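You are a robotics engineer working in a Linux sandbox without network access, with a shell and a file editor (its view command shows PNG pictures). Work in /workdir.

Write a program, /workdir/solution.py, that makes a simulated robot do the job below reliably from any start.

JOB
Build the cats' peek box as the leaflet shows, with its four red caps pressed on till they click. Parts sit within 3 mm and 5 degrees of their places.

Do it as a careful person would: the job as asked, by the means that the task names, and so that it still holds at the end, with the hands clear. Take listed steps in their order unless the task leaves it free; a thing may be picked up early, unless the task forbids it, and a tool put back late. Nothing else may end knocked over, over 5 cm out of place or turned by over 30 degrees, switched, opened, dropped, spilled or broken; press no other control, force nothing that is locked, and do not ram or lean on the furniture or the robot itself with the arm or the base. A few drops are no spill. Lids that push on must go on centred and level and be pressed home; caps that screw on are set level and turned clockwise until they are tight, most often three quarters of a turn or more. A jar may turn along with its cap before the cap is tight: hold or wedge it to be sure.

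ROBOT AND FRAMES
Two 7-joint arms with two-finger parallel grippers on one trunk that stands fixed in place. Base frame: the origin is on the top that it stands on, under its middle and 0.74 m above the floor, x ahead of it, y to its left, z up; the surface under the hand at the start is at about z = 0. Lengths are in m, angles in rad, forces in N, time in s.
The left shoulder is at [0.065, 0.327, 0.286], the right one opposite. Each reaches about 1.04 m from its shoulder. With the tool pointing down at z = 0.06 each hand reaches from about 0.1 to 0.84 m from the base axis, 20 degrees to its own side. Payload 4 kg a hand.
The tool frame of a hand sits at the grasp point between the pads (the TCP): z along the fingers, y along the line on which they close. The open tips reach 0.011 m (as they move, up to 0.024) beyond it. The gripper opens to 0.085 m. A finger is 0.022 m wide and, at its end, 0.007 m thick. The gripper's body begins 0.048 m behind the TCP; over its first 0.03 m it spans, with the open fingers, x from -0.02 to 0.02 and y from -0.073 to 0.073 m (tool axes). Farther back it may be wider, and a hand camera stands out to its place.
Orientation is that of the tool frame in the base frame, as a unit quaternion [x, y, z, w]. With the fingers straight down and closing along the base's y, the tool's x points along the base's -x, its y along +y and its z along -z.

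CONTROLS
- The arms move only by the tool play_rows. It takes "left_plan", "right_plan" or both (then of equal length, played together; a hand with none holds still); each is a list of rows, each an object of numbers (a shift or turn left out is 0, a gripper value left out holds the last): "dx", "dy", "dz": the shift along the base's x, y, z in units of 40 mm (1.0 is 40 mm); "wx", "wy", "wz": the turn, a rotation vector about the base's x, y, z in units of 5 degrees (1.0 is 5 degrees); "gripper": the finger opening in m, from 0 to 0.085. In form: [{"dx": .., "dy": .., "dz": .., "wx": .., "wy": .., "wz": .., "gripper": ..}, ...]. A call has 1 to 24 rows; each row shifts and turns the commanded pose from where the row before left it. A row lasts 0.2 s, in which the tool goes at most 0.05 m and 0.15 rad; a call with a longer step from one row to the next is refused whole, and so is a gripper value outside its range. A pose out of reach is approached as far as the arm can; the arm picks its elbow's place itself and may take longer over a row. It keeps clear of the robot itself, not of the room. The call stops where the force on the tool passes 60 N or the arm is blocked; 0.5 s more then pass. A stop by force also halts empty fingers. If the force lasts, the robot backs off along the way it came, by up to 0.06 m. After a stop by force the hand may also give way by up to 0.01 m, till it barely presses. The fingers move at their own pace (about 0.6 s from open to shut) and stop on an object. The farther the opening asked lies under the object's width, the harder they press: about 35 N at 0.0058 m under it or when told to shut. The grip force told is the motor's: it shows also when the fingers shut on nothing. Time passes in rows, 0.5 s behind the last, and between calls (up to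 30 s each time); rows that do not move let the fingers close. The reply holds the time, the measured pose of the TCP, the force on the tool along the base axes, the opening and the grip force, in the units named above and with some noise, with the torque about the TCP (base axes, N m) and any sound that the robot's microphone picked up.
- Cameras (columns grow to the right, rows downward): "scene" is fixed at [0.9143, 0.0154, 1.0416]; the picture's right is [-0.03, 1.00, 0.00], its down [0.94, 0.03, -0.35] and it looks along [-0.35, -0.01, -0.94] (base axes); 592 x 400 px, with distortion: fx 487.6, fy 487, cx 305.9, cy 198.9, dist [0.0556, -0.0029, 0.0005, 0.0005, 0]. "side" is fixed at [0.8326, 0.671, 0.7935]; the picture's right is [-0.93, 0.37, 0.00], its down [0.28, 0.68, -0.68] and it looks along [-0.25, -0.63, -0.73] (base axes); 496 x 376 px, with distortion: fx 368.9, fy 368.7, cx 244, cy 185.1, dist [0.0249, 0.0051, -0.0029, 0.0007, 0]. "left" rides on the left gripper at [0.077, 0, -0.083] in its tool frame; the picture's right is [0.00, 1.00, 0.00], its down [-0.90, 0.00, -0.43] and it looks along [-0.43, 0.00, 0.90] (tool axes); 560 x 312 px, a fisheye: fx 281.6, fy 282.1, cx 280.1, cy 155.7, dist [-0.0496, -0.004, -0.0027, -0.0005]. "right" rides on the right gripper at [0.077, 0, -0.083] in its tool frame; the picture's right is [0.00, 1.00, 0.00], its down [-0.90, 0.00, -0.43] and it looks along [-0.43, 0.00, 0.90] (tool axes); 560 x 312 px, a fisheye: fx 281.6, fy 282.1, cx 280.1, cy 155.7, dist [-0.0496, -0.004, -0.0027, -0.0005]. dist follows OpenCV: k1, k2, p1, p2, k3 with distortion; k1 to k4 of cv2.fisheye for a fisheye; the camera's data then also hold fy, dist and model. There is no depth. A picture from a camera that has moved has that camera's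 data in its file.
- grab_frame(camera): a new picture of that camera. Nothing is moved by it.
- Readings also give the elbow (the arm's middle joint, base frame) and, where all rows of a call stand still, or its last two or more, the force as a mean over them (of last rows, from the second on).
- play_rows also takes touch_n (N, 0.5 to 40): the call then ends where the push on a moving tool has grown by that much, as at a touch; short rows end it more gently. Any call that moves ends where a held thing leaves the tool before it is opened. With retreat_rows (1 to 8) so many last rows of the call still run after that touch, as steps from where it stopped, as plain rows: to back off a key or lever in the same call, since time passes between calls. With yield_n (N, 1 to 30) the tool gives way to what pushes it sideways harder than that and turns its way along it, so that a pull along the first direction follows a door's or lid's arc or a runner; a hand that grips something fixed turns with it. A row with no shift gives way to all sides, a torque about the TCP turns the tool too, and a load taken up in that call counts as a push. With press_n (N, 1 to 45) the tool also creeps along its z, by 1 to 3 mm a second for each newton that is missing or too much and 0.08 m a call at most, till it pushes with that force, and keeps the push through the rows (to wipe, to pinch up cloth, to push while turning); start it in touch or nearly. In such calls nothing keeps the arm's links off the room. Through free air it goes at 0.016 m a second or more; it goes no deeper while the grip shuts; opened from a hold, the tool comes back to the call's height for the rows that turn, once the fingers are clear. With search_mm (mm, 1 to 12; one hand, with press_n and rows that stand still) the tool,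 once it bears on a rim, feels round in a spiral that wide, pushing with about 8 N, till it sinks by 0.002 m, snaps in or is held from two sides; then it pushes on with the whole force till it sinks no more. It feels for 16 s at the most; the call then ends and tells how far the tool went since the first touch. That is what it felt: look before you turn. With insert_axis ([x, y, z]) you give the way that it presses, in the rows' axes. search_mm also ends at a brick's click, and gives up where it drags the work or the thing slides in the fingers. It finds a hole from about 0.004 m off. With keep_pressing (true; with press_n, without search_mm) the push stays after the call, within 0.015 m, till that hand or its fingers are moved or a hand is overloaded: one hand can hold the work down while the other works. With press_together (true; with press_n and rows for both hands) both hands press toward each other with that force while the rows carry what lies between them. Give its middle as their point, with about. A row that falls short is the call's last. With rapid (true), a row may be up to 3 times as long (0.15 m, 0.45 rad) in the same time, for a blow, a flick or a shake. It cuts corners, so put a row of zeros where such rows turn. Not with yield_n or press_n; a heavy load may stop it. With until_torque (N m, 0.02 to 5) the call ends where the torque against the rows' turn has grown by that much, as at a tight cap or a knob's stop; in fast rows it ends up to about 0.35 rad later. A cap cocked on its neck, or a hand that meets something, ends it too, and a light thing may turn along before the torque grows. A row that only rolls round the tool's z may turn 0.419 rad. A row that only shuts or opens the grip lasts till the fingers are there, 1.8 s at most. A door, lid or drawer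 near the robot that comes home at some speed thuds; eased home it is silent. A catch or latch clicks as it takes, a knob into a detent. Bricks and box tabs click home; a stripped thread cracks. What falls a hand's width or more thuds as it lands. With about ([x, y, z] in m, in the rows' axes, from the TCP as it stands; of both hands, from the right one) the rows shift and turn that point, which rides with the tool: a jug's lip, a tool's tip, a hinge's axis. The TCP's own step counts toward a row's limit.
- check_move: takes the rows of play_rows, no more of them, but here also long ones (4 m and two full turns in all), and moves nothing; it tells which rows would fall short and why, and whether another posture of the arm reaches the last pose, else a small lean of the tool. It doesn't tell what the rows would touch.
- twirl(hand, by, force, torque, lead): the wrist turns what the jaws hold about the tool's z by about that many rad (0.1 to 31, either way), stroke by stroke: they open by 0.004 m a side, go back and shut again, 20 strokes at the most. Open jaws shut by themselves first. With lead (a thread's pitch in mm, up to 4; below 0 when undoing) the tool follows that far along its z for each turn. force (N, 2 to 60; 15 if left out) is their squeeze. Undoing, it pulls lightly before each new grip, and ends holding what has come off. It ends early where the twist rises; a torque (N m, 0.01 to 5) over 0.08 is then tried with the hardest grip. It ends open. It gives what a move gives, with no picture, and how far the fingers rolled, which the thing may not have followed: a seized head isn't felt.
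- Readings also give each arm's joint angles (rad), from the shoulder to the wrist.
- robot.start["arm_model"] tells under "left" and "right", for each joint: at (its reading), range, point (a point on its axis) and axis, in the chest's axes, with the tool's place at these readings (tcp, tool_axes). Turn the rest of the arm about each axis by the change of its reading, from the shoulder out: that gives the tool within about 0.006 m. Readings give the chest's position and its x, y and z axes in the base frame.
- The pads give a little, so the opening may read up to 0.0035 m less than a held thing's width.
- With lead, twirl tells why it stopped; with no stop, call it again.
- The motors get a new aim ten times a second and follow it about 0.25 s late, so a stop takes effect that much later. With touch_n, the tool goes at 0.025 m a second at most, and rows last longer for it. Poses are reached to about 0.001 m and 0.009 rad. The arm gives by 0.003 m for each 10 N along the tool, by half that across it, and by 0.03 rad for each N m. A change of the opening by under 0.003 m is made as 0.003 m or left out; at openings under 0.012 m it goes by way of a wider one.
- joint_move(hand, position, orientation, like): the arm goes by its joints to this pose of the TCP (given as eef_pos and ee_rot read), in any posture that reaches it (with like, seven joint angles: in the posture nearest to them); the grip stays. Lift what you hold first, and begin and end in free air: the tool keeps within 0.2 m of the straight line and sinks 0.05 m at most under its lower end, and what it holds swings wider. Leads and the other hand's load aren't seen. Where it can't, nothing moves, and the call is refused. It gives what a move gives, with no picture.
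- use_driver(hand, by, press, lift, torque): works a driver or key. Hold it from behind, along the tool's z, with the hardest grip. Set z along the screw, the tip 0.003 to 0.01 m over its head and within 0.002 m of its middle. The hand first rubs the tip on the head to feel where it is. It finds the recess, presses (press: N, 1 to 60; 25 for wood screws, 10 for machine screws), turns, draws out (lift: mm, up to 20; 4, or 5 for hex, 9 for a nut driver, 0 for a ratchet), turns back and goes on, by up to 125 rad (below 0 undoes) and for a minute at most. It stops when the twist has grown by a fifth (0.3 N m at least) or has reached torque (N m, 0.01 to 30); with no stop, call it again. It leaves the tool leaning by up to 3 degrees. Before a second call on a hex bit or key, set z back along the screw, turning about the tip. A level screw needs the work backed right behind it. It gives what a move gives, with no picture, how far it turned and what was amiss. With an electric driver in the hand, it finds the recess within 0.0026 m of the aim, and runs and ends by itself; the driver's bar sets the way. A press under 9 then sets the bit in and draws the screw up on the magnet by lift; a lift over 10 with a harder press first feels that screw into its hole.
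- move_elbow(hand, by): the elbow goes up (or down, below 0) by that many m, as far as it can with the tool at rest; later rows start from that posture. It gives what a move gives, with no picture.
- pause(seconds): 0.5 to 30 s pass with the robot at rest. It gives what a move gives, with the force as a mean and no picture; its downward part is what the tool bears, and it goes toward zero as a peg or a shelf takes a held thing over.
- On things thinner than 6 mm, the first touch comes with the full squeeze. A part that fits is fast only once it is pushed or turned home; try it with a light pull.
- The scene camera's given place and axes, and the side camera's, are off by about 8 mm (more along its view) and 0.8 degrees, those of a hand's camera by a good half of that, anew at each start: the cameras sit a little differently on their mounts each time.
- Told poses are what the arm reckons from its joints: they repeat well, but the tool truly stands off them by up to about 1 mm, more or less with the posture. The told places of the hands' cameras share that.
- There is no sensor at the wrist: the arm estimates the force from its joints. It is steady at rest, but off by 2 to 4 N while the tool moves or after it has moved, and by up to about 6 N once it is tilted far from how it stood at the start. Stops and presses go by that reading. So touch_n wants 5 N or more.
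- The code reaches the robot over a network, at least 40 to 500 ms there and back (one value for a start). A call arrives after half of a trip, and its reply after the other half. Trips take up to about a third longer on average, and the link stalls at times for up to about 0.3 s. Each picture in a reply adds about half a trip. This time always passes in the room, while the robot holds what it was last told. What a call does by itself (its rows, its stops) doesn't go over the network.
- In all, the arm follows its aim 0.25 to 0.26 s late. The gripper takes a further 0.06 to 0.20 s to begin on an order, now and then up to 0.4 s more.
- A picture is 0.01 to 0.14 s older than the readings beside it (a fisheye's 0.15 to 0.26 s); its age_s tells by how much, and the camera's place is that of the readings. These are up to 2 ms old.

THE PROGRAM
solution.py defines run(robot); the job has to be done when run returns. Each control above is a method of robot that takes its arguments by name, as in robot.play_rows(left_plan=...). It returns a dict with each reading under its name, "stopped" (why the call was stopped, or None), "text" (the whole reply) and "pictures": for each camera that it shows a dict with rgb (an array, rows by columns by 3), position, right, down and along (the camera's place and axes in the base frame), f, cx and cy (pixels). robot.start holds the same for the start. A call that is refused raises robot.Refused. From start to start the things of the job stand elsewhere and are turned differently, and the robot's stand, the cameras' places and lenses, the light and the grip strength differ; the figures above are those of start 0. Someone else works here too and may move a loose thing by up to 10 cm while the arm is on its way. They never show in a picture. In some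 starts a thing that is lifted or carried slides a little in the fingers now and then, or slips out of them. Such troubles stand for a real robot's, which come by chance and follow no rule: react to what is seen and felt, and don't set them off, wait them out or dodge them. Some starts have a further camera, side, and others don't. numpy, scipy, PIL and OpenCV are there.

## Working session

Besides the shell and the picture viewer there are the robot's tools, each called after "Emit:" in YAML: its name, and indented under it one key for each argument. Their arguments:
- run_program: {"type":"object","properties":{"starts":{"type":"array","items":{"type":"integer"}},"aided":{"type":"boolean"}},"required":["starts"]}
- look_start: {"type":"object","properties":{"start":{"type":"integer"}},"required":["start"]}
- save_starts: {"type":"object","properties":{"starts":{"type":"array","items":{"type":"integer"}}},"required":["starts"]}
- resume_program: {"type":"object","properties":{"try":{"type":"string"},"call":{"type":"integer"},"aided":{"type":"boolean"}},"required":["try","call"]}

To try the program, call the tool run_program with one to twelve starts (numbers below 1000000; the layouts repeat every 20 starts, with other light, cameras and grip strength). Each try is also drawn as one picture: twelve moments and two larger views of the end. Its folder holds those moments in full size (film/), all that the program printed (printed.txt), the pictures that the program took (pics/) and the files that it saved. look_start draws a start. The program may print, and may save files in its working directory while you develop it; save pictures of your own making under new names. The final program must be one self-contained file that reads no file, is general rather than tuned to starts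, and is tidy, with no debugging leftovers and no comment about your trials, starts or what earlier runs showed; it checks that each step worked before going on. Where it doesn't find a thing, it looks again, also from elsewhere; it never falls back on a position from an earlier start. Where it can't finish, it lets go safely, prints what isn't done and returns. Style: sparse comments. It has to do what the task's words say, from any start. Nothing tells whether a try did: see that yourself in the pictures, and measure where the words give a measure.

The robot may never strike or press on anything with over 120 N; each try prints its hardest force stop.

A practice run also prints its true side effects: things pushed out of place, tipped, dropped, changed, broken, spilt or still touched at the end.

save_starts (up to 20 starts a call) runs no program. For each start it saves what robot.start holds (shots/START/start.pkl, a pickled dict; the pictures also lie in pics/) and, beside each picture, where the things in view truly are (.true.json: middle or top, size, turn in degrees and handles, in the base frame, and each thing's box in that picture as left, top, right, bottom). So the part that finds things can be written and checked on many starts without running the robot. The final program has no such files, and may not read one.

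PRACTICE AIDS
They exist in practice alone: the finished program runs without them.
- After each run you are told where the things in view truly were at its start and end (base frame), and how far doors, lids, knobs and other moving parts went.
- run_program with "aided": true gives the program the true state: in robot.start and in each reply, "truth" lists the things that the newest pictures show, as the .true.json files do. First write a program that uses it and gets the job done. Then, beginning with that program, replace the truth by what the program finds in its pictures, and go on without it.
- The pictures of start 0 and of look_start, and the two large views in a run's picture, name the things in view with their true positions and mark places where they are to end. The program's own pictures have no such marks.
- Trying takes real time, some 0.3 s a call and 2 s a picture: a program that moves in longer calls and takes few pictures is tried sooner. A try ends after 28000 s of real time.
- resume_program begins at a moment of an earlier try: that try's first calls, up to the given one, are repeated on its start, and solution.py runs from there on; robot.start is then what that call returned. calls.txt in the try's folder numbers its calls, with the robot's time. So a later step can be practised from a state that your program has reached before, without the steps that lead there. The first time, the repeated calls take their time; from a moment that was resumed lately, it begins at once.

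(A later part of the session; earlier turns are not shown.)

```bash
cd /workdir; cat src/i_job.py
```

```text
# ---------------------------------------------------------------- handling

DITHERS = np.array([(0, 0), (0, 0.6), (0, -0.6), (0.7, 0), (-0.7, 0), (0.8, 0.8), (-0.8, -0.8), (-0.8, 0.8),
                    (0.8, -0.8), (0, 1.4), (0, -1.4), (1.6, 0), (-1.6, 0)]) * MM
FREE_SPOTS = np.array(list(itertools.product(np.arange(-0.28, 0.1, 0.025), np.arange(-0.47, 0.34, 0.025))))


class Handler(Planner):
    """Takes parts, passes them from hand to hand, and puts them down."""

    def opening(self, part, tool, width):
        """The opening that leaves the fingers most room on both of their sides."""
        obstacles, way = self.obstacles(part), np.array([backed(tool, by) for by in (0.002, 0.015, 0.03)])

        def closeness(w):
            outside = [gripper(w).pick([i, i + 1]).at(way).gap(obstacles).min() for i in range(0, 10, 2)]
            return np.exp(-np.array([(w - width) / 2, *outside]) / 0.002).sum()

        in_holes = part.shape in PANELS and abs(tool[:3, 1] @ part.local[:3, 0]) > 0.9
        slacks = np.array([13, 11, 8] if in_holes else [26, 21, 17, 14, 11, 8]) * MM
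        return min(np.minimum(width + slacks, WIDE_OPEN), key=closeness)

    def pick(self, part, arm, g):
        G, width = (column[g] for column in grasps(part.shape)[:2])
        opening = self.opening(part, part.local @ G, width)
        self.travel(arm, backed(part.local @ G, STAND_OFF), opening)
        view, scene, before = self.snap(arm), self.standing(part), part.local
        fit([view], [part], {part: sigma(2, 2, 0.5, 0.3, 0.3, 1.5)}, scene)
        share, seen = support([view], part, scene)
        if share < 0.4 and seen > 15:
            part.local = before
            raise Setback(f'the {part.shape.name} is not where it was')
        goal = part.local @ G
        stopped = arm.slide(backed(goal, 0.025), touch_n=8)
        if not stopped:
            stopped = arm.steer(goal, 0.005, rest=1, touch_n=7)
        if apart(arm.at(), goal)[0] > 0.003:
            arm.slide(backed(arm.aim, STAND_OFF))
            raise Setback(f'the fingers could not get round the {part.shape.name}')
        if stopped:
            arm.slide(backed(arm.aim, 0.5 * MM))
        self.take(arm, part, G, width, opening)
        up = part.at(self.tools())[:3, 2] * np.sign(part.at(self.tools())[2, 2])
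        self.check(arm, arm.slide(shifted(arm.aim, 0.018 * (up if up[2] > 0.9 else EZ)), 0.006, touch_n=15))

    def take(self, arm, part, G, width, opening):
        arm.set_grip(0)
        if not arm.holds(width, 0.0035):
            arm.set_grip(opening)
            arm.slide(backed(arm.aim, STAND_OFF))
            raise Setback(f'the fingers missed the {part.shape.name}')
        arm.held, arm.grip = part, arm.width()
        off_aim = offset(inv(arm.at()) @ part.at(self.tools()), inv(G))
        part.parent, part.local = arm.side, nudged(inv(G), off_aim * (1, 0, 1, 0, 1, 0))

    def release(self, arm):
        part, arm.held = arm.held, None
        part.parent, part.local = None, part.at(self.tools())
        if part.shape is LONG_DIVIDER and arm.grip < 0.008:
            # Nothing holds it upright yet: its rocking has to die down between barely open fingers.
            arm.play([], 0.008, rest=44)
        arm.set_grip(self.opening(part, arm.at(), arm.grip))
        arm.slide(backed(arm.aim, STAND_OFF), 0.017, rest=2)

    def hand_over(self, part, meeting, taker, g):
        giver = self.other(taker)
        G, width = (column[g] for column in grasps(part.shape)[:2])
        self.park(taker)
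        self.travel(giver, meeting @ inv(part.local))
        self.travel(taker, backed(part.at(self.tools()) @ G, 0.09), width + 0.018)
        for by in (0.04, 0):
            view = self.snap(taker)
            self.gauge(giver, [self.snap(giver), view])
            goal = view.told @ view.mount.local @ inv(view.eye()) @ part.at(self.tools()) @ G
            stopped = taker.steer(backed(goal, by), 0.005, rest=2, touch_n=8)
            if stopped or not giver.holds(giver.grip):
                taker.slide(backed(taker.aim, 0.08))
                self.check(giver, stopped)
        self.take(taker, part, G, width, width + 0.018)
        giver.held = None
        giver.set_grip(giver.grip + 0.018)
        giver.slide(backed(giver.aim, 0.09), 0.02)
        self.park(giver)
        self.check(taker)

    def gauge(self, arm, views, box=False):
        """Measures how a part sits in a hand, and with box where that stands, both as this hand reckons."""
        part, scene = arm.held, self.standing()
        firm = sigma(1, 0.3, 0.7, 0.3, 0.3, 0.3) * np.repeat([1, 1 if part.shape in (POST, *PANELS) else 3], 3)
        slack = firm + sigma(2, 0, 3, 0, 3, 0)
        free = {view: ARM_ERROR for view in views if view.side != arm.side}
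        stayed = Thing(part.shape, part.local, arm.side)
        if not box:
            fit(views, [stayed], free, self.things, (5, 4, 3, 2.2, 1.6, 1.2))
        elif self.register(views, hand=arm.side) < 0.45:
            raise Setback('the box is not as it was')
        fit(views, [stayed], {stayed: firm}, scene, (1.6, 1.2, 1, 0.8))
        moved = [Thing(part.shape, T, arm.side) for T in slides(views, part, scene)]
        for trial in moved:
            fit(views, [trial], {trial: slack}, scene, (2, 1.6, 1.2, 1, 0.8))
        best = max([stayed, *moved], key=lambda trial: support(views, trial, scene)[0] + 0.04 * (trial is stayed))
        if best is not stayed:
            part.local = best.local
        free[part] = firm if best is stayed else slack
        if box:
            free[self.floor] = BOX_AT_REST
        fit(views, [part, *self.built() * box], free, self.things, (1.4, 1.1, 0.9, 0.8))
        if support(views, part, scene)[0] < 0.48:
            raise BadHold(f'the {part.shape.name} is not to be made out in the hand')

    def shove(self, part, arm, start, push):
        """Pushes a part that the fingers can't get round to where they can; it has to be found anew then."""
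        self.travel(arm, shifted(start, STAND_OFF * EZ), 0)
        arm.slide(shifted(start, 0.02 * EZ), touch_n=8)
        if arm.steer(start, 0.004, rest=1, touch_n=6):
            arm.slide(shifted(arm.aim, MM * EZ))
        arm.slide(shifted(arm.aim, push), 0.005, rest=1, touch_n=9)
        back = shifted(arm.aim, -0.003 * unit(push))
        arm.play(paced(arm.aim, [back, shifted(back, STAND_OFF * EZ)], 0.015), rest=1)
        arm.set_grip(0.045)
        self.things.remove(part)
        raise Lost(part.shape, part.centre() + push / 2)

    def set_down(self, arm):
        """Lowers what a hand holds on to free ground, and lets go of it there."""
        self.check(arm)
        part = arm.held
        spots = apply(self.board.local, np.c_[FREE_SPOTS, np.zeros(len(FREE_SPOTS))])
        tools = np.array([pose(spot, turn(EZ, yaw) @ arm.aim[:3, :3]) for spot in spots for yaw in (-90, 0, 90)])
        points = apply(tools, self.bulk(arm).dotted(0.025))
        tools[:, 2, 3] += (Relief(self.obstacles(), CLEARANCE).at(points) - points[..., 2]).max(1)
        beside = Relief(self.obstacles(), 0.055).at(apply(tools @ part.local, part.shape.filling))
        within_reach = arm.posture(np.array([tool_pose(spot * (1, 1, 0)) for spot in tools[:, :3, 3]]))[0] > 0.36
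        cost = (arm.strain(tools) + 50 * tools[:, 2, 3] - 5 * within_reach + 3 * (beside > MAT_TOP + 2 * MM).mean(1)
                + np.linalg.norm(tools[:, :3, 3] - arm.aim[:3, 3], axis=1)
                + 50 * self.astray(apply(tools @ part.local, part.shape.marks)).max(1))
        goal = tools[cost.argmin()]
        self.travel(arm, shifted(goal, CLEARANCE * EZ))
        self.let_down(arm, goal[2, 3] - 0.02)

    def let_down(self, arm, lowest_z):
        arm.slide(shifted(arm.aim, (lowest_z - arm.aim[2, 3]) * EZ), 0.003, touch_n=6)
        self.release(arm)


# ---------------------------------------------------------------- fitting a part

class Fitting:
    """Brings a held part down on to its seat, watched by both hands' cameras."""

    def __init__(self, job, arm, seat):
        self.job, self.arm, self.part, self.seat = job, arm, arm.held, seat
        self.cameras, self.gates = [arm], np.array(GATES[self.part.shape]) * MM
        self.hover, self.aside, self.dithers = self.gates[0] + 0.018, np.zeros(2), itertools.cycle(DITHERS)

    def place(self):
        return self.job.floor.at() @ self.seat

    def goal(self, height):
        return shifted(self.place() @ pose(np.r_[self.aside, 0]), height * EZ) @ inv(self.part.local)

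    def heights(self):
        """How high each corner of the part is over its place."""
        marks = self.part.shape.marks
        return (apply(self.part.at(self.job.tools()), marks) - apply(self.place(), marks))[:, 2]

    def measure(self):
        self.job.check(self.arm)
        self.job.gauge(self.arm, [self.job.snap(arm) for arm in self.cameras], box=True)

    def lower(self, height, step, force=6):
        stopped = self.arm.steer(self.goal(height), step, rest=2, touch_n=force)
        self.job.check(self.arm)
        return stopped

    def lift(self, height):
        rise = max(height - self.heights().min(), 0)
        self.job.check(self.arm, self.arm.slide(shifted(self.arm.aim, rise * EZ), 0.005))

    def carry_out(self):
        job, arm, shape = self.job, self.arm, self.part.shape
        self.cameras, self.aside = [arm], np.zeros(2)
        job.travel(arm, self.goal(self.hover))
        views = [job.snap(arm)]
        # The lid is watched at one of the pins that it has to pass.
        watched = [Thing(CAP, job.floor.at() @ seat) for seat in SEATS[CAP]] if shape is LID else [self.part]
        with contextlib.suppress(Setback):
            views.append(job.look_at(watched, 0.17 + shape.radius / 3, views, [job.other(arm)], self.hover))
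            self.cameras.append(job.other(arm))
        job.check(arm)
        job.gauge(arm, views, box=True)
        self.lower(self.gates[0] + 0.009, 0.005)
        self.measure()
        for gate in self.gates:
            self.thread(gate)
        if shape is not CAP:
            self.send_home()

    def thread(self, gate):
        """Passes a height where the part has to thread in; where it catches, lifts it out and aims anew."""
        stages = np.arange(gate - 0.007, 0.004, -0.014) if gate == self.gates[-1] else []
        for _ in range(5):
            for over, step in ((0.006, 0.004), (0.0025, 0.003)):
                if self.heights().mean() > gate + over + MM:
                    self.lower(gate + over, step)
            if all(self.sinks(height, gate) for height in [max(gate - 0.007, -MM), *stages[1:]]):
                return
            heights = self.heights()
            self.aside = next(self.dithers)
            if np.ptp(heights) > 0.002:
                self.aside = self.aside - 0.5 * MM * unit((heights - heights.mean()) @ self.part.shape.marks[:, :2])
            self.lift(gate + 0.006)
            self.measure()
        raise Setback(f'the {self.part.shape.name} does not go in')

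    def sinks(self, height, gate):
        """Lowers the part, and tells whether all of it came along."""
        cap = self.part.shape is CAP
        self.lower(height, 0.002 if height > gate - 0.01 else 0.004, 11 if self.part.shape in (CAP, POST) else 6)
        self.measure()
        height = max(height, 0)
        return self.heights().max() < (gate - 1.4 * MM if cap else height + min(0.45 * (gate - height), 3.2 * MM))

    def send_home(self):
        for force in (6, 10, 16):
            if self.heights().max() > 0.0012:
                self.lower(-0.0003 * force, 0.003, force)
                self.measure()
            if np.ptp(self.heights()) > 0.006:
                break
        if self.heights().mean() > 0.003:
            raise Setback(f'the {self.part.shape.name} does not go home')


# ---------------------------------------------------------------- the job

PATIENCE = 15


class Job(Handler):
    def __init__(self, robot):
        super().__init__(robot)
        self.surveyed, self.known, self.clicked, self.pushes = False, set(), set(), 0

    def undone(self):
        return [shape for shape in SEATS if self.open_seats(shape)]

    def unpressed(self):
        return [t for t in self.built() if t.shape is CAP and t not in self.clicked]

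    def progress(self):
        return len(self.built()) + len(self.clicked)

    def build(self):
        """Takes step after step, till the box is done or too many have come to nothing."""
        best, stalls, lost, doubtful = 0, 0, None, False
        while (self.undone() or self.unpressed()) and stalls < PATIENCE:
            before = self.progress()
            try:
                if not self.surveyed:
                    self.survey()
                    self.surveyed = True
                for arm in self.arms:
                    if arm.held:
                        self.set_down(arm)
                if doubtful:
                    self.review()
                if lost:
                    self.hunt(lost.shape, lost.near)
                lost, doubtful = None, False
                if self.unpressed():
                    self.press(self.unpressed()[0])
                else:
                    self.add(self.undone()[0])
            except (Setback, ValueError) as setback:
                print('Setback:', setback)
                self.known.clear()
                lost, doubtful = setback if isinstance(setback, Lost) else lost, True
            stalls += self.progress() <= before
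            if self.progress() > best:
                best, stalls = self.progress(), 0
                # What the lid will shut in is looked over once more before it goes on.
                doubtful |= self.undone()[:1] == [LID]

    def strays(self):
        """The loose parts that lie in, on or against the box."""
        return [t for shape in SEATS for t in self.loose(shape)
                if self.over_box(apply(t.local, shape.hull.dotted(0.02))).any()]

    def found_seated(self, part, views):
        """Looks at a loose part closely, and tells if it sits in its place after all."""
        if not self.inspect(part, views):
            self.things.remove(part)
            raise Lost(part.shape, part.centre())
        self.known.add(part)
        seats = [(misfit(part.shape, part.local, self.floor.at() @ seat), seat) for seat in self.open_seats(part.shape)]
        gap, seat = min(seats, key=lambda option: option[0])
        if SEATED < gap < 4 * SEATED:
            self.register(views[-3:])
            gap = misfit(part.shape, part.local, self.floor.at() @ seat)
        if gap <= SEATED:
            part.parent, part.local = self.floor, seat
        return gap <= SEATED

    def add(self, shape):
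        """Fits one more part of a shape; a part of another that lies in the way is first taken off the box."""
        if not self.loose(shape):
            self.hunt(shape)
        if not self.loose(shape):
            raise Setback(f'no {shape.name} is to be found')
        views, strays = [], self.strays()
        for part in strays + self.loose(shape):
            if part not in self.known and self.found_seated(part, views):
                return
        in_the_way = [t for t in strays if t.shape is not shape][-1:]
        plan = self.plan(in_the_way or strays or self.loose(shape), [] if in_the_way else self.open_seats(shape))
        if plan.holds:
            self.pushes = 0
        else:
            plan = self.make_room(plan.part)
        part, (arm, g), clicks = plan.part, plan.holds[0], self.clicks
        with self.attempt(arm, part.local @ grasps(part.shape)[0][g]):
            self.pick(part, arm, g)
            if plan.seat is None:
                raise BadHold(f'the {part.shape.name} has to be laid down and taken anew')
            if plan.meeting is not None:
                self.hand_over(part, plan.meeting, *plan.holds[1])
        arm = plan.holds[-1][0]
        with self.attempt(arm, self.floor.at() @ plan.seat @ inv(part.local)):
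            self.fit_in(arm, plan.seat)
        self.release(arm)
        if self.clicks > clicks:
            self.clicked.add(part)
        self.confirm(part, plan.seat)

    def make_room(self, part):
        """Pushes a part that can't be taken; if that is no use, plans to take the last one fitted off the box again."""
        fitted = [t for shape in SEATS for t in self.built() if t.shape is shape]
        walled_in = fitted and part in self.strays() and self.open_seats(LID)
        way = None if walled_in and self.pushes >= 3 else self.plan_shove(part)
        if way:
            self.pushes += 1
            self.shove(part, *way)
        if walled_in:
            last = min((t for t in fitted if t.shape is fitted[-1].shape), key=lambda t: apart(t.at(), part.local)[0])
            last.parent, last.local = None, last.at()
            plan = self.plan([last], [])
            if plan.holds:
                return plan
        raise Setback(f'there is no way to get at the {part.shape.name}')

    def fit_in(self, arm, seat):
        """Seats a held part; after a setback the box is looked over, and if it is whole the part is tried again."""
        fitting, count = Fitting(self, arm, seat), len(self.built())
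        for tries_left in (2, 1, 0):
            try:
                return fitting.carry_out()
            except Setback as setback:
                if isinstance(setback, (Lost, BadHold)) or not tries_left:
                    raise
                print('Setback:', setback)
            fitting.lift(fitting.hover)
            self.review()
            if len(self.built()) < count:
                raise Setback('the box has come apart')

    @contextlib.contextmanager
    def attempt(self, arm, tool):
        """Notes a hand's pose where it leads to a setback, so that the next plan prefers another."""
        try:
            yield
        except Setback as setback:
            if not isinstance(setback, Lost):
                arm.failures.append(tool)
            raise

    def confirm(self, part, seat):
        views = [self.snap(arm) for arm in self.arms]
        part.parent, part.local = self.floor, seat
        self.register(views, part)
        if not self.sits(part, views):
            part.parent, part.local = None, part.at()
            self.known.discard(part)

    def press(self, cap):
        """Presses a cap home with the shut fingertips, harder if no click is heard."""
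        crown = apply(cap.at(), CAP_HEIGHT * EZ[None])[0]
        tools = np.array([tool_pose(crown + tip_reach(0) * EZ, yaw) for yaw in range(0, 360, 30)])
        options = [(strain + np.linalg.norm(offset(T, arm.aim) * (3, 3, 3, 0.3, 0.3, 0.3)), arm, T)
                   for arm in self.arms for strain, T in zip(arm.strain(shifted(tools, 0.03 * EZ)), tools)]
        _, arm, goal = min(options, key=lambda option: option[0])
        self.travel(arm, shifted(goal, 0.025 * EZ), 0)
        clicks = self.clicks
        arm.steer(shifted(goal, -0.003 * EZ), 0.004, touch_n=6)
        on_pin = bool(-0.0025 < arm.at()[2, 3] - goal[2, 3] < 0.008)
        for force in (25, 45) * on_pin:
            if self.clicks == clicks:
                arm.play([], rest=10, press_n=force, insert_axis=[0, 0, -1])
        if on_pin and self.clicks == clicks:
            arm.slide(shifted(arm.at(), -0.017 * EZ), 0.0015, rest=3)
        home = self.clicks > clicks or on_pin and arm.at()[2, 3] < goal[2, 3] + 0.8 * MM
        arm.slide(shifted(arm.aim, STAND_OFF * EZ), 0.01, rest=2)
        arm.set_grip(0.045)
        if not home:
            raise Setback('a cap did not click')
        self.clicked.add(cap)

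    def leave(self):
        """Puts down what is still held, takes the hands clear and tells what is not done."""
        for arm in self.arms:
            with contextlib.suppress(Setback):
                if arm.held:
                    self.set_down(arm)
            with contextlib.suppress(Setback):
                if arm.held:
                    self.let_down(arm, 0)
                self.park(arm)
        left = [f'{len(self.open_seats(shape))} x {shape.name} to fit' for shape in self.undone()]
        left += ['a cap to press home'] * len(self.unpressed())
        print('Not done: ' + ', '.join(left) if left else 'The peek box is built.')


def run(robot):
    job = Job(robot)
    try:
        job.build()
    except Exception as error:
        print('Stopped:', repr(error))
    job.leave()
```

```bash
cd /workdir; cat src/d_search.py src/f_room.py
```

```text
# ---------------------------------------------------------------- searching

ANYHOW = sigma(6, 6, 6, 8, 8, 8)
RANDOM = np.random.default_rng(1)


class ColourField:
    """How well each spot in a block of space agrees with a colour in all the views that show it."""

    def __init__(self, views, colour, lo, hi, solids, cell=0.006):
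        self.lo, self.cell = np.array(lo, float), cell
        axes = [np.arange(a, b, cell, dtype=np.float32) for a, b in zip(lo, hi)]
        self.spots = np.stack(np.meshgrid(*axes, indexing='ij'), -1)
        total, count = np.zeros((2, *self.spots.shape[:-1]), np.float32)
        for view in views:
            at = view.cells(view.project(self.spots))
            total += (view.tint(colour) * view.open_sight())[at]
            count += view.open_sight()[at]
        self.value = total / (count + 0.4)
        likely = self.value > 0.3
        self.value[likely] *= solids.distance(self.spots[likely]) > 0

    def at(self, points):
        index = np.moveaxis((points - self.lo) / self.cell, -1, 0)
        return ndimage.map_coordinates(self.value, index, order=1, mode='nearest')

    def draw(self, count):
        weight = np.maximum(self.value.ravel().astype(float) - 0.35, 1e-4) ** 2
        spots = self.spots.reshape(-1, 3)[RANDOM.choice(len(weight), count, p=weight / weight.sum())]
        return spots + RANDOM.uniform(-0.5, 0.5, (count, 3)) * self.cell


class EdgeField:
    """The edges in some views that known things do not account for."""

    def __init__(self, views, scene):
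        self.views, self.maps = views, {}
        known = {view: np.zeros((*view.size[::-1], 8), np.uint8) for view in views}
        for s in sightings(views, scene, scene):
            uv, normal, _, length = s.image()
            run = normal[:, ::-1] * (-1, 1)
            for way, side in itertools.product((-0.33, 0, 0.33), (-1, 0, 1)):
                at = s.view.cells(uv + run * (length * way * s.thing.shape.step / MM)[:, None])
                known[s.view][(*at, (heading(run) + side) % 8)] = 1
        for view in views:
            taken = cv2.dilate(known[view], np.ones((5, 5))) > 0
            for blur in (2.0, 1.0):
                self.maps[view, blur] = np.where(taken, np.int8(0), view.edge_map(blur))

    def scores(self, shape, poses, blur, points):
        """Edge support of each pose; it takes support in every direction to score well."""
        which = np.random.default_rng(0).permutation(np.flatnonzero(shape.kind != HOLLOW))[:points]
        group = abs(shape.along[which]).argmax(1)
        total, count = np.zeros((2, len(poses) * 3))
        back = inv(poses)
        for view in self.views:
            eye = view.eye()
            near = np.flatnonzero(view.shows(view.project(middle(shape, poses)), -30))
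            k, n = np.nonzero(shape.facing(back[near, :3, :3] @ eye[:3, 3] + back[near, :3, 3], which))
            T = (inv(eye) @ poses[near]).astype(np.float32)
            q = apply(T, shape.points[which].astype(np.float32))[k, n]
            uv = view.pixels(q)
            run = view.pixels(q + (shape.along[which] @ np.swapaxes(T[:, :3, :3], 1, 2))[k, n] * MM) - uv
            at, slot = view.cells(uv), near[k] * 3 + group[n]
            weight = view.open_sight()[at] * np.hypot(run[:, 0], run[:, 1])
            total += np.bincount(slot, self.maps[view, blur][(*at, heading(run))] * weight, len(total))
            count += np.bincount(slot, weight, len(total))
        total, count = total.reshape(-1, 3) / 120, count.reshape(-1, 3)
        overall = total.sum(1) / (count.sum(1) + 20)
        return (overall + ((total + 8 * overall[:, None]) / (count + 8)).min(1)) * (1 + blur) / 2


def heading(run):
    return np.round(np.arctan2(run[:, 1], run[:, 0]) * 8 / math.pi).astype(int) % 8


def resting_turns(shape):
    """The ways in which a part can stand or lie by itself on a level top."""
    if shape in (FLOOR, LID, BOARD):
        return [np.eye(3)]
    lying = [turn(EX, 90), turn(EX, -90)]
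    if shape is POST:
        return [np.eye(3), np.eye(3), *lying, turn(EY, 90), turn(EY, -90)]
    return [np.eye(3), turn(EX, 180), *lying]


def lowest(shape, R):
    if shape is CAP:
        r, z = shape.profile.T
        return (R[..., 2, 2, None] * z - np.hypot(R[..., 2, 0], R[..., 2, 1])[..., None] * r).min(-1)
    return (R[..., 2, :] @ shape.hull.corners().reshape(-1, 3).T).min(-1)


def placed(shape, middles, R):
    return pose(middles - R @ shape.middle, R)


def middle(shape, poses):
    return poses[..., :3, 3] + poses[..., :3, :3] @ shape.middle


def distinct(shape, poses, scores, count, room):
    """The best poses whose extents differ by more than room."""
    order = np.argsort(-scores)
    ends = (poses[:, :3, :3] * (shape.hi - shape.middle))[order]
    spread = np.einsum('nij,nkj->nik', ends, ends).reshape(-1, 9) / shape.radius
    marks, chosen = np.c_[middle(shape, poses)[order], spread * 0.6], []
    left = np.ones(len(order), bool)
    while left.any() and len(chosen) < count:
        chosen.append(left.argmax())
        left &= np.linalg.norm(marks - marks[chosen[-1]], axis=1) > room
    return order[chosen]


def search(views, shape, centre, reach, scene, tumbled=False, count=8):
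    """Likely poses of a shape whose middle is within reach (x, y) of a centre, resting level unless tumbled."""
    span = np.r_[np.array(reach) + shape.radius, 0]
    solids, edges = Boxes.join(t.shape.core.at(t.at()) for t in scene), EdgeField(views, scene)
    top = 0.125 if tumbled else 0.095
    field = ColourField(views, shape.colour, centre * (1, 1, 0) - span + 0.002 * EZ,
                        centre * (1, 1, 0) + span + top * EZ, solids)

    def tint(poses):
        return np.minimum(field.at(apply(poses, shape.filling)).mean(-1), 0.75)

    def score(poses, blur, points):
        parts = np.array_split(poses, len(poses) // 1500 + 1)
        return np.concatenate([edges.scores(shape, part, blur, points) for part in parts]) + 0.6 * tint(poses)

    ground, drawn = Relief(solids), []
    for _ in range(8 if tumbled else 4):
        draws = 20000
        if tumbled:
            R = Rotation.random(draws, RANDOM).as_matrix()
        else:
            rests = np.array(resting_turns(shape))
            R = rot(RANDOM.uniform(0, 2 * math.pi, (draws, 1)) * EZ) @ rests[RANDOM.integers(len(rests), size=draws)]
        seen_at = shape.filling[RANDOM.integers(len(shape.filling), size=draws)] - shape.middle
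        poses = placed(shape, field.draw(draws) - np.einsum('nij,nj->ni', R, seen_at), R)
        if not tumbled:
            poses[:, 2, 3] = np.quantile(ground.at(apply(poses, shape.filling)), 0.9, axis=1) - lowest(shape, R)
        poses = poses[(poses[:, 2, 3] + lowest(shape, R) > -0.004)
                      & (abs(middle(shape, poses) - centre)[:, :2] < reach).all(1)]
        liking = tint(poses) + RANDOM.uniform(0, 0.1, len(poses))
        drawn.append(poses[liking > max(np.sort(liking)[-4000:][0], liking.max() - 0.35)])
    poses = np.concatenate(drawn)
    scores = score(poses, 2.0, 50)
    for kept, size, blur in ((120, 4, 2.0), (70, 3, 2.0), (50, 2.5, 1.0), (30, 2, 1.0), (20, 1.5, 1.0), (14, 1, 1.0)):
        poses = np.repeat(poses[distinct(shape, poses, scores, kept, 0.009)], 24, 0)
        freedom = np.ones(6) if tumbled or size < 2.2 else np.array([1, 1, 0, 0, 0, 1])
        jolt = RANDOM.normal(size=(len(poses), 6)) * freedom * size * MM * RANDOM.uniform(0.3, 1.3, (len(poses), 1))
        jolt[::24] = 0
        poses = placed(shape, middle(shape, poses) + jolt[:, :3],
                       rot(jolt[:, 3:] * 1.5 / shape.radius) @ poses[:, :3, :3])
        scores = score(poses, blur, 90)
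    return list(poses[distinct(shape, poses, scores, count, 0.014)])


def slides(views, part, scene):
    """The likeliest poses of a held part that may have slid and swung between the pads, or spun on its knob."""
    shape, edges, poses = part.shape, EdgeField(views, scene), part.local[None]
    for copies, size, blur, kept, room in ((3000, 1, 2.0, 30, 0.004), (40, 0.25, 1.0, 5, 0.002)):
        poses = np.repeat(poses, copies, 0)
        jolts = RANDOM.normal(size=(len(poses), 7)) * RANDOM.uniform(0.05, 1, (len(poses), 1)) * size
        slips = jolts[:, :6] * sigma(7, 0.3, 9, 0.3, 16, 0.3)
        spins = jolts[:, 6:] * EZ * math.radians(8) * (shape is LID)
        poses = pose(slips[:, :3], rot(slips[:, 3:])) @ poses @ pose(R=rot(spins))
        scores = edges.scores(shape, views[0].tools[part.parent] @ poses, blur, 120)
        poses = poses[distinct(shape, poses, scores, kept, room)]
    return poses


def lookalikes(shape, T):
    """The poses in which a part fills the same space but differs in its details."""
    if shape is POST:
        about = np.array([0, 0, 0.0405])
        turns = [turn(EX, flip) @ turn(EZ, 90 * k) for flip in (0, 180) for k in range(4)]
    elif shape is CAP:
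        about = shape.middle
        turns = [turn(EZ, 360 * k / count) @ turn(EX, 30 * ring)
                 for ring, count in enumerate((1, 6, 10, 12, 10, 6, 1)) for k in range(count)]
    else:
        about = shape.middle
        turns = [np.eye(3)] + [turn(EX, 180)] * (shape in (LONG_DIVIDER, SHORT_DIVIDER))
    return [T @ pose(about - R @ about, R) for R in turns]


def merit(views, thing, scene):
    share, seen = support(views, thing, scene)
    return (share - 0.4) * seen


def levelled(shape, T, within):
    """The pose with its slight tilt taken out, if that is under so many degrees."""
    up = max((R[2] for R in resting_turns(shape)), key=lambda up: T[2, :3] @ up)
    if shape is CAP and abs(T[2, 2]) < 0.7:
        up = unit(T[2, :3] * (1, 1, 0))
    if T[2, :3] @ up < math.cos(math.radians(within)):
        return None
    return placed(shape, middle(shape, T), swing(T[:3, :3] @ up, EZ) @ T[:3, :3])


def refine(views, thing, scene):
    """Fits a loose thing, in the best of its lookalike poses and level if it is all but so; gives its support."""
    shape = thing.shape
    fit(views, [thing], {thing: ANYHOW}, scene, (2.5, 1.8, 1.3, 1))
    if support(views, thing, scene)[0] < 0.35:
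        return 0
    trials = [Thing(shape, T) for T in lookalikes(shape, thing.local)]
    trials = sorted(trials, key=lambda trial: -merit(views, trial, scene))[:4]
    for trial in trials:
        fit(views, [trial], {trial: ANYHOW}, scene, (1.6, 1.3, 1, 0.8))
    thing.local = max(trials, key=lambda trial: merit(views, trial, scene)).local
    level = levelled(shape, thing.local, max(1.2, 0.12 / shape.radius))
    if level is not None:
        thing.local = level
        fit(views, [thing], {thing: sigma(3, 3, 3, 0.05, 0.05, 4)}, scene, (1.3, 1, 0.8))
    return support(views, thing, scene)[0]


# ---------------------------------------------------------------- moving about and looking

CLEARANCE = 0.015
OVER_ALL_PARTS = 0.105
LOOKS = np.array([turn(EZ, yaw) @ DOWN @ turn(EY, lean)
                  for yaw in range(0, 360, 20) for lean in (70, 55, 15, 0, -15, -30, -45)])
AIMS = unit([(0, 0, 1), (-0.3, 0, 1), (0.3, 0, 1)])
DETOURS = np.array(list(itertools.product(np.arange(0.36, 0.7, 0.055), np.arange(-0.42, 0.5, 0.07))))


def surroundings(mat, foot=None):
    """The table, the leaflet that leans behind the mat (wherever it may, until its foot is seen), and the far side."""
    half, foot = (330, flat(mat[0, 3] - 0.19, 0, 0)) if foot is None else (250, foot)
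    leaflet = Boxes.spans((-200, 0, -half, half, -20, 340)).at(foot @ pose(0.01 * EX, turn(EY, -35)))
    beyond = Boxes.spans((-100, 1100, -1200, -625, 0, 180)).at(pose((0, mat[1, 3], 0)))
    return Boxes.join([Boxes.spans((-200, 1100, -1200, 1200, -50, 0)), leaflet, beyond])


class Room:
    """The robot, with what it knows of the things around it."""

    def __init__(self, robot):
        self.robot, self.readings = robot, robot.start
        self.arms = [Arm(self, 'left'), Arm(self, 'right')]
        self.things, self.floor, self.clicks = [], None, 0
        self.limits = surroundings(flat(0.55, 0, 0))

    def call(self, name, **arguments):
        try:
            self.readings = getattr(self.robot, name)(**arguments)
        except self.robot.Refused as refusal:
            raise Setback(f'a move was refused: {refusal}') from None
        self.clicks += bool(re.search(r'heard:.*(snap|click)', self.readings['text']))
        return self.readings

    def other(self, arm):
        return self.arms[arm is self.arms[0]]

    def tools(self):
        return {arm.side: arm.at() for arm in self.arms}

    def standing(self, *without):
        return [t for t in self.things if t not in without and not isinstance(t.parent, str)]

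    def loose(self, shape):
        return [t for t in self.things if t.shape is shape and t.parent is not self.floor]

    def built(self):
        return [t for t in self.things if self.floor in t.chain()]

    def open_seats(self, shape):
        taken = [middle(shape, t.local) for t in self.built() if t.shape is shape]
        return [s for s in SEATS[shape] if all(np.linalg.norm(middle(shape, s) - spot) > 0.02 for spot in taken)]

    def over_box(self, points, margin=0.0):
        return (abs(apply(inv(self.floor.at()), points)[:, :2]) < FLOOR.hi[:2] + margin).all(1)

    def astray(self, points):
        """How far points lie off the mat toward the table's edges."""
        x, y, _ = np.moveaxis(apply(inv(self.board.local), points), -1, 0)
        return np.maximum(x - 0.15, 0) + np.maximum(abs(y) - 0.42, 0)

    def obstacles(self, *without):
        return Boxes.join([self.limits] + [t.shape.hull.at(t.at()) for t in self.standing(*without)])

    def bulk(self, arm, width=None):
        """A hand and what it holds, in the tool frame."""
        hand = gripper(arm.width() if width is None else width)
        return Boxes.join([hand, arm.held.shape.hull.at(arm.held.local)]) if arm.held else hand

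    def leeway(self, arm, poses, sinking=0.0):
        """The gap from an arm at each pose to the other arm, whose hand may yet sink by so much."""
        other = self.other(arm)
        there = [shifted(other.at(), -by * EZ) for by in {0, sinking / 2, sinking}]
        hands = self.bulk(arm).at(poses).gap(Boxes.join(self.bulk(other).at(T) for T in there), 0.05)
        between = arm.bones(poses)[:, :, None] - other.bones(np.array(there)).reshape(-1, 3)
        return np.minimum(hands, np.linalg.norm(between, axis=-1).min((1, 2)) - 0.13)

    def crowded(self, arm, poses, sinking=0.0):
        """Whether the other arm is too near to each pose."""
        other = self.other(arm)
        uncrossed = (arm.joints(poses)[0] - other.joints(other.at())[0])[:, 1] * arm.outward
        return (uncrossed < 0.08) | (self.leeway(arm, poses, sinking) < 0.035)

    def route(self, arm, goal, opening):
        """A way to a pose over all that stands between; a load is kept low, and off the box and the table's edge."""
        start, load = arm.aim, arm.held
        relief = Relief(self.obstacles(), CLEARANCE)
        dots = Boxes.join([self.bulk(arm), self.bulk(arm, opening).pick(slice(8))]).dotted(0.025)
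        long_way = arm.long_way(goal)
        spin = apart(glide(start, goal, 8, long_way)[0], start)[1] * 8
        direct = np.linalg.norm(goal[:2, 3] - start[:2, 3])
        extra = np.linalg.norm(DETOURS - start[:2, 3], axis=1) + np.linalg.norm(DETOURS - goal[:2, 3], axis=1) - direct
        found = []
        for via in [(start[:2, 3] + goal[:2, 3]) / 2, *DETOURS[extra < (0.25 if load else -1)]]:
            corners = np.array([start[:2, 3], via, goal[:2, 3]])
            marks = np.r_[0, np.cumsum(np.linalg.norm(np.diff(corners, axis=0), axis=1) + 1e-9)]
            count = math.ceil(max(marks[-1] / 0.024, spin / 7.5, 1))
            poses = np.array([start, *glide(start, goal, count, long_way)])
            for axis in (0, 1):
                poses[:, axis, 3] = np.interp(np.linspace(0, marks[-1], count + 1), marks, corners[:, axis])
            points = apply(poses, dots)
            ground = np.maximum(relief.at(points), 0 if load else OVER_ALL_PARTS)
            needed = poses[:, 2, 3] + (ground + CLEARANCE - points[..., 2]).max(1)
            needed = ndimage.maximum_filter1d(needed, 3, mode='nearest')
            if not load:
                needed = np.maximum(needed, poses[:, 2, 3])
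            steps = abs(np.arange(count + 1) - np.arange(count + 1)[:, None])
            needed[[0, -1]] = np.maximum(needed[[0, -1]], poses[[0, -1], 2, 3])
            poses[:, 2, 3] = (needed - 0.02 * steps).max(1)
            cost = 100 * (arm.posture(poses)[0] > 0.722).mean() + marks[-1]
            if load:
                centres = apply(poses, apply(load.local, load.shape.middle[None]))[:, 0]
                risk = 12 * centres[:, 2] + 4 * self.over_box(centres, 0.01) + 30 * np.maximum(centres[:, 0] - 0.66, 0)
                cost += risk.mean() * max(marks[-1], spin / 400)
            found.append((cost, [poses[0], *poses, poses[-1], goal]))
        return np.array(min(found, key=lambda way: way[0])[1])

    def travel(self, arm, goal, opening=None, make_way=True):
        """Takes a hand to a pose in free air; the other one makes way if it is empty."""
        other = self.other(arm)
        path = self.route(arm, goal, opening)
        if make_way and not other.held and self.crowded(arm, path).any():
            self.park(other)
        shortfall = arm.shortfall(path)
        if 'other arm' in shortfall and make_way and not other.held:
            self.park(other)
            shortfall = arm.shortfall(path)
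        if other.held and ('other arm' in shortfall or self.leeway(arm, path[2:]).min() < 0.015):
            raise Setback(f'the {other.side} hand is in the way')
        if shortfall:
            high = shifted(goal, max(0, 0.25 - goal[2, 3]) * EZ)
            self.check(arm, arm.slide(shifted(arm.aim, max(0, 0.25 - arm.aim[2, 3]) * EZ)))
            arm.repose(high if np.isfinite(arm.strain(high)) else path[-2])
            path = self.route(arm, goal, opening)
        self.check(arm, arm.play(paced(arm.aim, path), opening, rest=2))
        shift, angle = apart(arm.at(), goal)
        if shift > 0.008 or angle > 3:
            raise Setback(f'the {arm.side} hand fell short of its goal')

    def check(self, arm, stopped=None):
        """Raises a setback where the hand has lost its load or was stopped."""
        if arm.held and not arm.holds(arm.grip, WIDE_OPEN):
            part, arm.held = arm.held, None
            self.things.remove(part)
            raise Lost(part.shape, part.centre(self.tools()))
        if arm.held and not arm.holds(arm.grip):
            arm.grip = arm.width()
            raise BadHold(f'the {arm.held.shape.name} has shifted in the hand')
        if stopped:
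            raise Setback(stopped)

    def park(self, arm):
        rest = tool_pose((0.42, arm.outward * 0.52, 0.28), arm.outward * 60)
        if apart(arm.aim, rest)[0] > 0.01:
            self.travel(arm, rest, make_way=False)

    def snap(self, arm):
        view = View(self.robot.grab_frame(camera=arm.side)['pictures'][arm.side], arm.side, arm.mount)
        view.tools = {**self.tools(), arm.side: view.told @ inv(arm.camera)}
        view.robot_boxes = Boxes.join(gripper(a.width()).pick(slice(11 if a is arm else None)).at(view.tools[a.side])
                                      for a in self.arms).grown(MM)
        return view

    def viewpoints(self, arm, thing, distance, taken, sinking):
        """Poses for a hand's camera to look at a thing from, and how poor each one is."""
        other, sunk = self.other(arm), -sinking / 2 * EZ
        T = shifted(thing.at(self.tools()), sunk * (thing is other.held))
        target = middle(thing.shape, T)
        look, aim, far = np.array(list(itertools.product(range(len(LOOKS)), range(len(AIMS)), range(6)))).T
        R, far = LOOKS[look], 1.17 ** far
        rays = np.einsum('nij,nj->ni', R @ arm.camera[:3, :3], AIMS[aim])
        eyes = target - rays * distance * far[:, None]
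        tools = pose(eyes - R @ arm.camera[:3, 3], R)
        roll = arm.posture(tools)[2] - arm.posture(arm.aim)[2]
        faces = 1 / (thing.shape.hi - thing.shape.lo)
        face_on = abs(rays @ T[:3, :3]) @ faces / np.linalg.norm(faces)
        cost = (arm.strain(tools) + 2.5 * far / (0.3 + 0.7 * face_on) + 0.7 * leaning(tools) + 0.15 * abs(roll)
                + 8 * (1 - AIMS[aim, 2]) + 5 * np.maximum(rays[:, 2] + 0.5, 0)
                + np.linalg.norm(tools[:, :3, 3] - arm.aim[:3, 3], axis=1))
        for view in taken:
            cost += 3 * np.exp((rays @ unit(target - view.eye()[:3, 3]) - 1) * 5)
        cost[apply(tools, gripper(arm.width()).corners().reshape(-1, 3))[..., 2].min(1) < OVER_ALL_PARTS] = np.inf
        best = np.argsort(cost)[:np.isfinite(cost).sum()][:None if other.held else 250]
        if not len(best):
            return []
        cost, tools, eyes = cost[best], tools[best], eyes[best]
        blockers = [self.limits] + [t.shape.core.at(t.at()) for t in self.standing(thing)]
        if other.held:
            bulk = gripper(other.width()) if thing is other.held else self.bulk(other)
            blockers.append(bulk.at(shifted(other.at(), sunk)))
        blockers = Boxes.join(blockers)
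        cost += 4 * np.mean([blockers.hides(spot, eyes, 0) for spot in apply(T, thing.shape.filling[:12])], 0)
        crowded = self.crowded(arm, tools, sinking)
        unfit = (gripper(arm.width()).at(tools).gap(self.obstacles()) < 0.025) | crowded & bool(other.held)
        return [(c, arm, tool) for c, tool in zip((cost + 0.4 * crowded)[~unfit], tools[~unfit])]

    def look_at(self, things, distance, taken=(), arms=None, sinking=0.0):
        """A new picture of any of some things, from a side that the views taken so far lack."""
        options = [option for arm in arms or self.arms if not arm.held for thing in things
                   for option in self.viewpoints(arm, thing, distance, taken, sinking)]
        costs = np.array([cost for cost, _, _ in options])
        wrists = np.array([arm.joints(tool)[0] for _, arm, tool in options])
        for _ in options[:16]:
            best = costs.argmin()
            with contextlib.suppress(Setback):
                self.travel(*options[best][1:])
                return self.snap(options[best][1])
            costs += 2 * np.exp(-(np.linalg.norm(wrists - wrists[best], axis=1) / 0.07) ** 2)
        raise Setback(f'there is no view of the {things[0].shape.name}')

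    def look_round(self, thing, distance, count, arms=None):
        """So many pictures of a thing from different sides, or at least two."""
        views = []
        try:
            while len(views) < count:
                views.append(self.look_at([thing], distance, views, arms))
        except Setback:
            if len(views) < 2:
                raise
        return views
```

```bash
cd /workdir; ls runs/027_start309; grep -n -i -E "cand.*cap|hunt" runs/027_start309/log.txt | head -50
```

```text
calls.txt
dump.pkl
film.png
log.txt
printed.txt
rec.pkl
solution.py
11:[78 148] cand cap [((0.84), [626, -31, 19]), ((0.81), [648, -110, 19]), ((0.64), [712, 186, 13])] #9
12:[78 148] == hunt cap #10
13:[93 202] cand cap [] #11
14:[106 231] cand cap [] #12
15:[119 258] cand cap [] #13
16:[134 288] cand cap [] #14
18:[152 325] cand cap [] #15
19:[167 359] cand cap [] #16
357:[751 1247] == hunt cap #157
358:[765 1272] cand cap [] #158
359:[779 1301] cand cap [] #159
360:[792 1328] cand cap [] #160
361:[806 1359] cand cap [] #161
362:[821 1390] cand cap [] #162
363:[835 1420] cand cap [] #163
372:[849 1450] == hunt cap #170
373:[862 1485] cand cap [] #171
374:[877 1521] cand cap [] #172
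375:[890 1543] cand cap [] #173
376:[904 1572] cand cap [] #174
377:[918 1603] cand cap [] #175
378:[932 1632] cand cap [] #176
387:[948 1668] == hunt cap #183
388:[961 1699] cand cap [] #184
389:[976 1735] cand cap [] #185
390:[988 1753] cand cap [] #186
391:[1002 1782] cand cap [] #187
392:[1017 1812] cand cap [] #188
393:[1031 1841] cand cap [] #189
402:[1045 1872] == hunt cap #196
403:[1058 1906] cand cap [] #197
404:[1073 1942] cand cap [] #198
405:[1086 1964] cand cap [] #199
406:[1100 1994] cand cap [] #200
407:[1114 2024] cand cap [] #201
408:[1128 2054] cand cap [] #202
417:[1144 2089] == hunt cap #209
418:[1158 2122] cand cap [] #210
419:[1173 2157] cand cap [] #211
420:[1189 2188] cand cap [] #212
421:[1203 2217] cand cap [] #213
422:[1218 2247] cand cap [] #214
423:[1232 2276] cand cap [] #215
432:[1246 2308] == hunt cap #222
433:[1259 2338] cand cap [] #223
434:[1274 2373] cand cap [] #224
435:[1287 2395] cand cap [] #225
436:[1301 2425] cand cap [] #226
437:[1315 2454] cand cap [] #227
438:[1329 2484] cand cap [] #228
```

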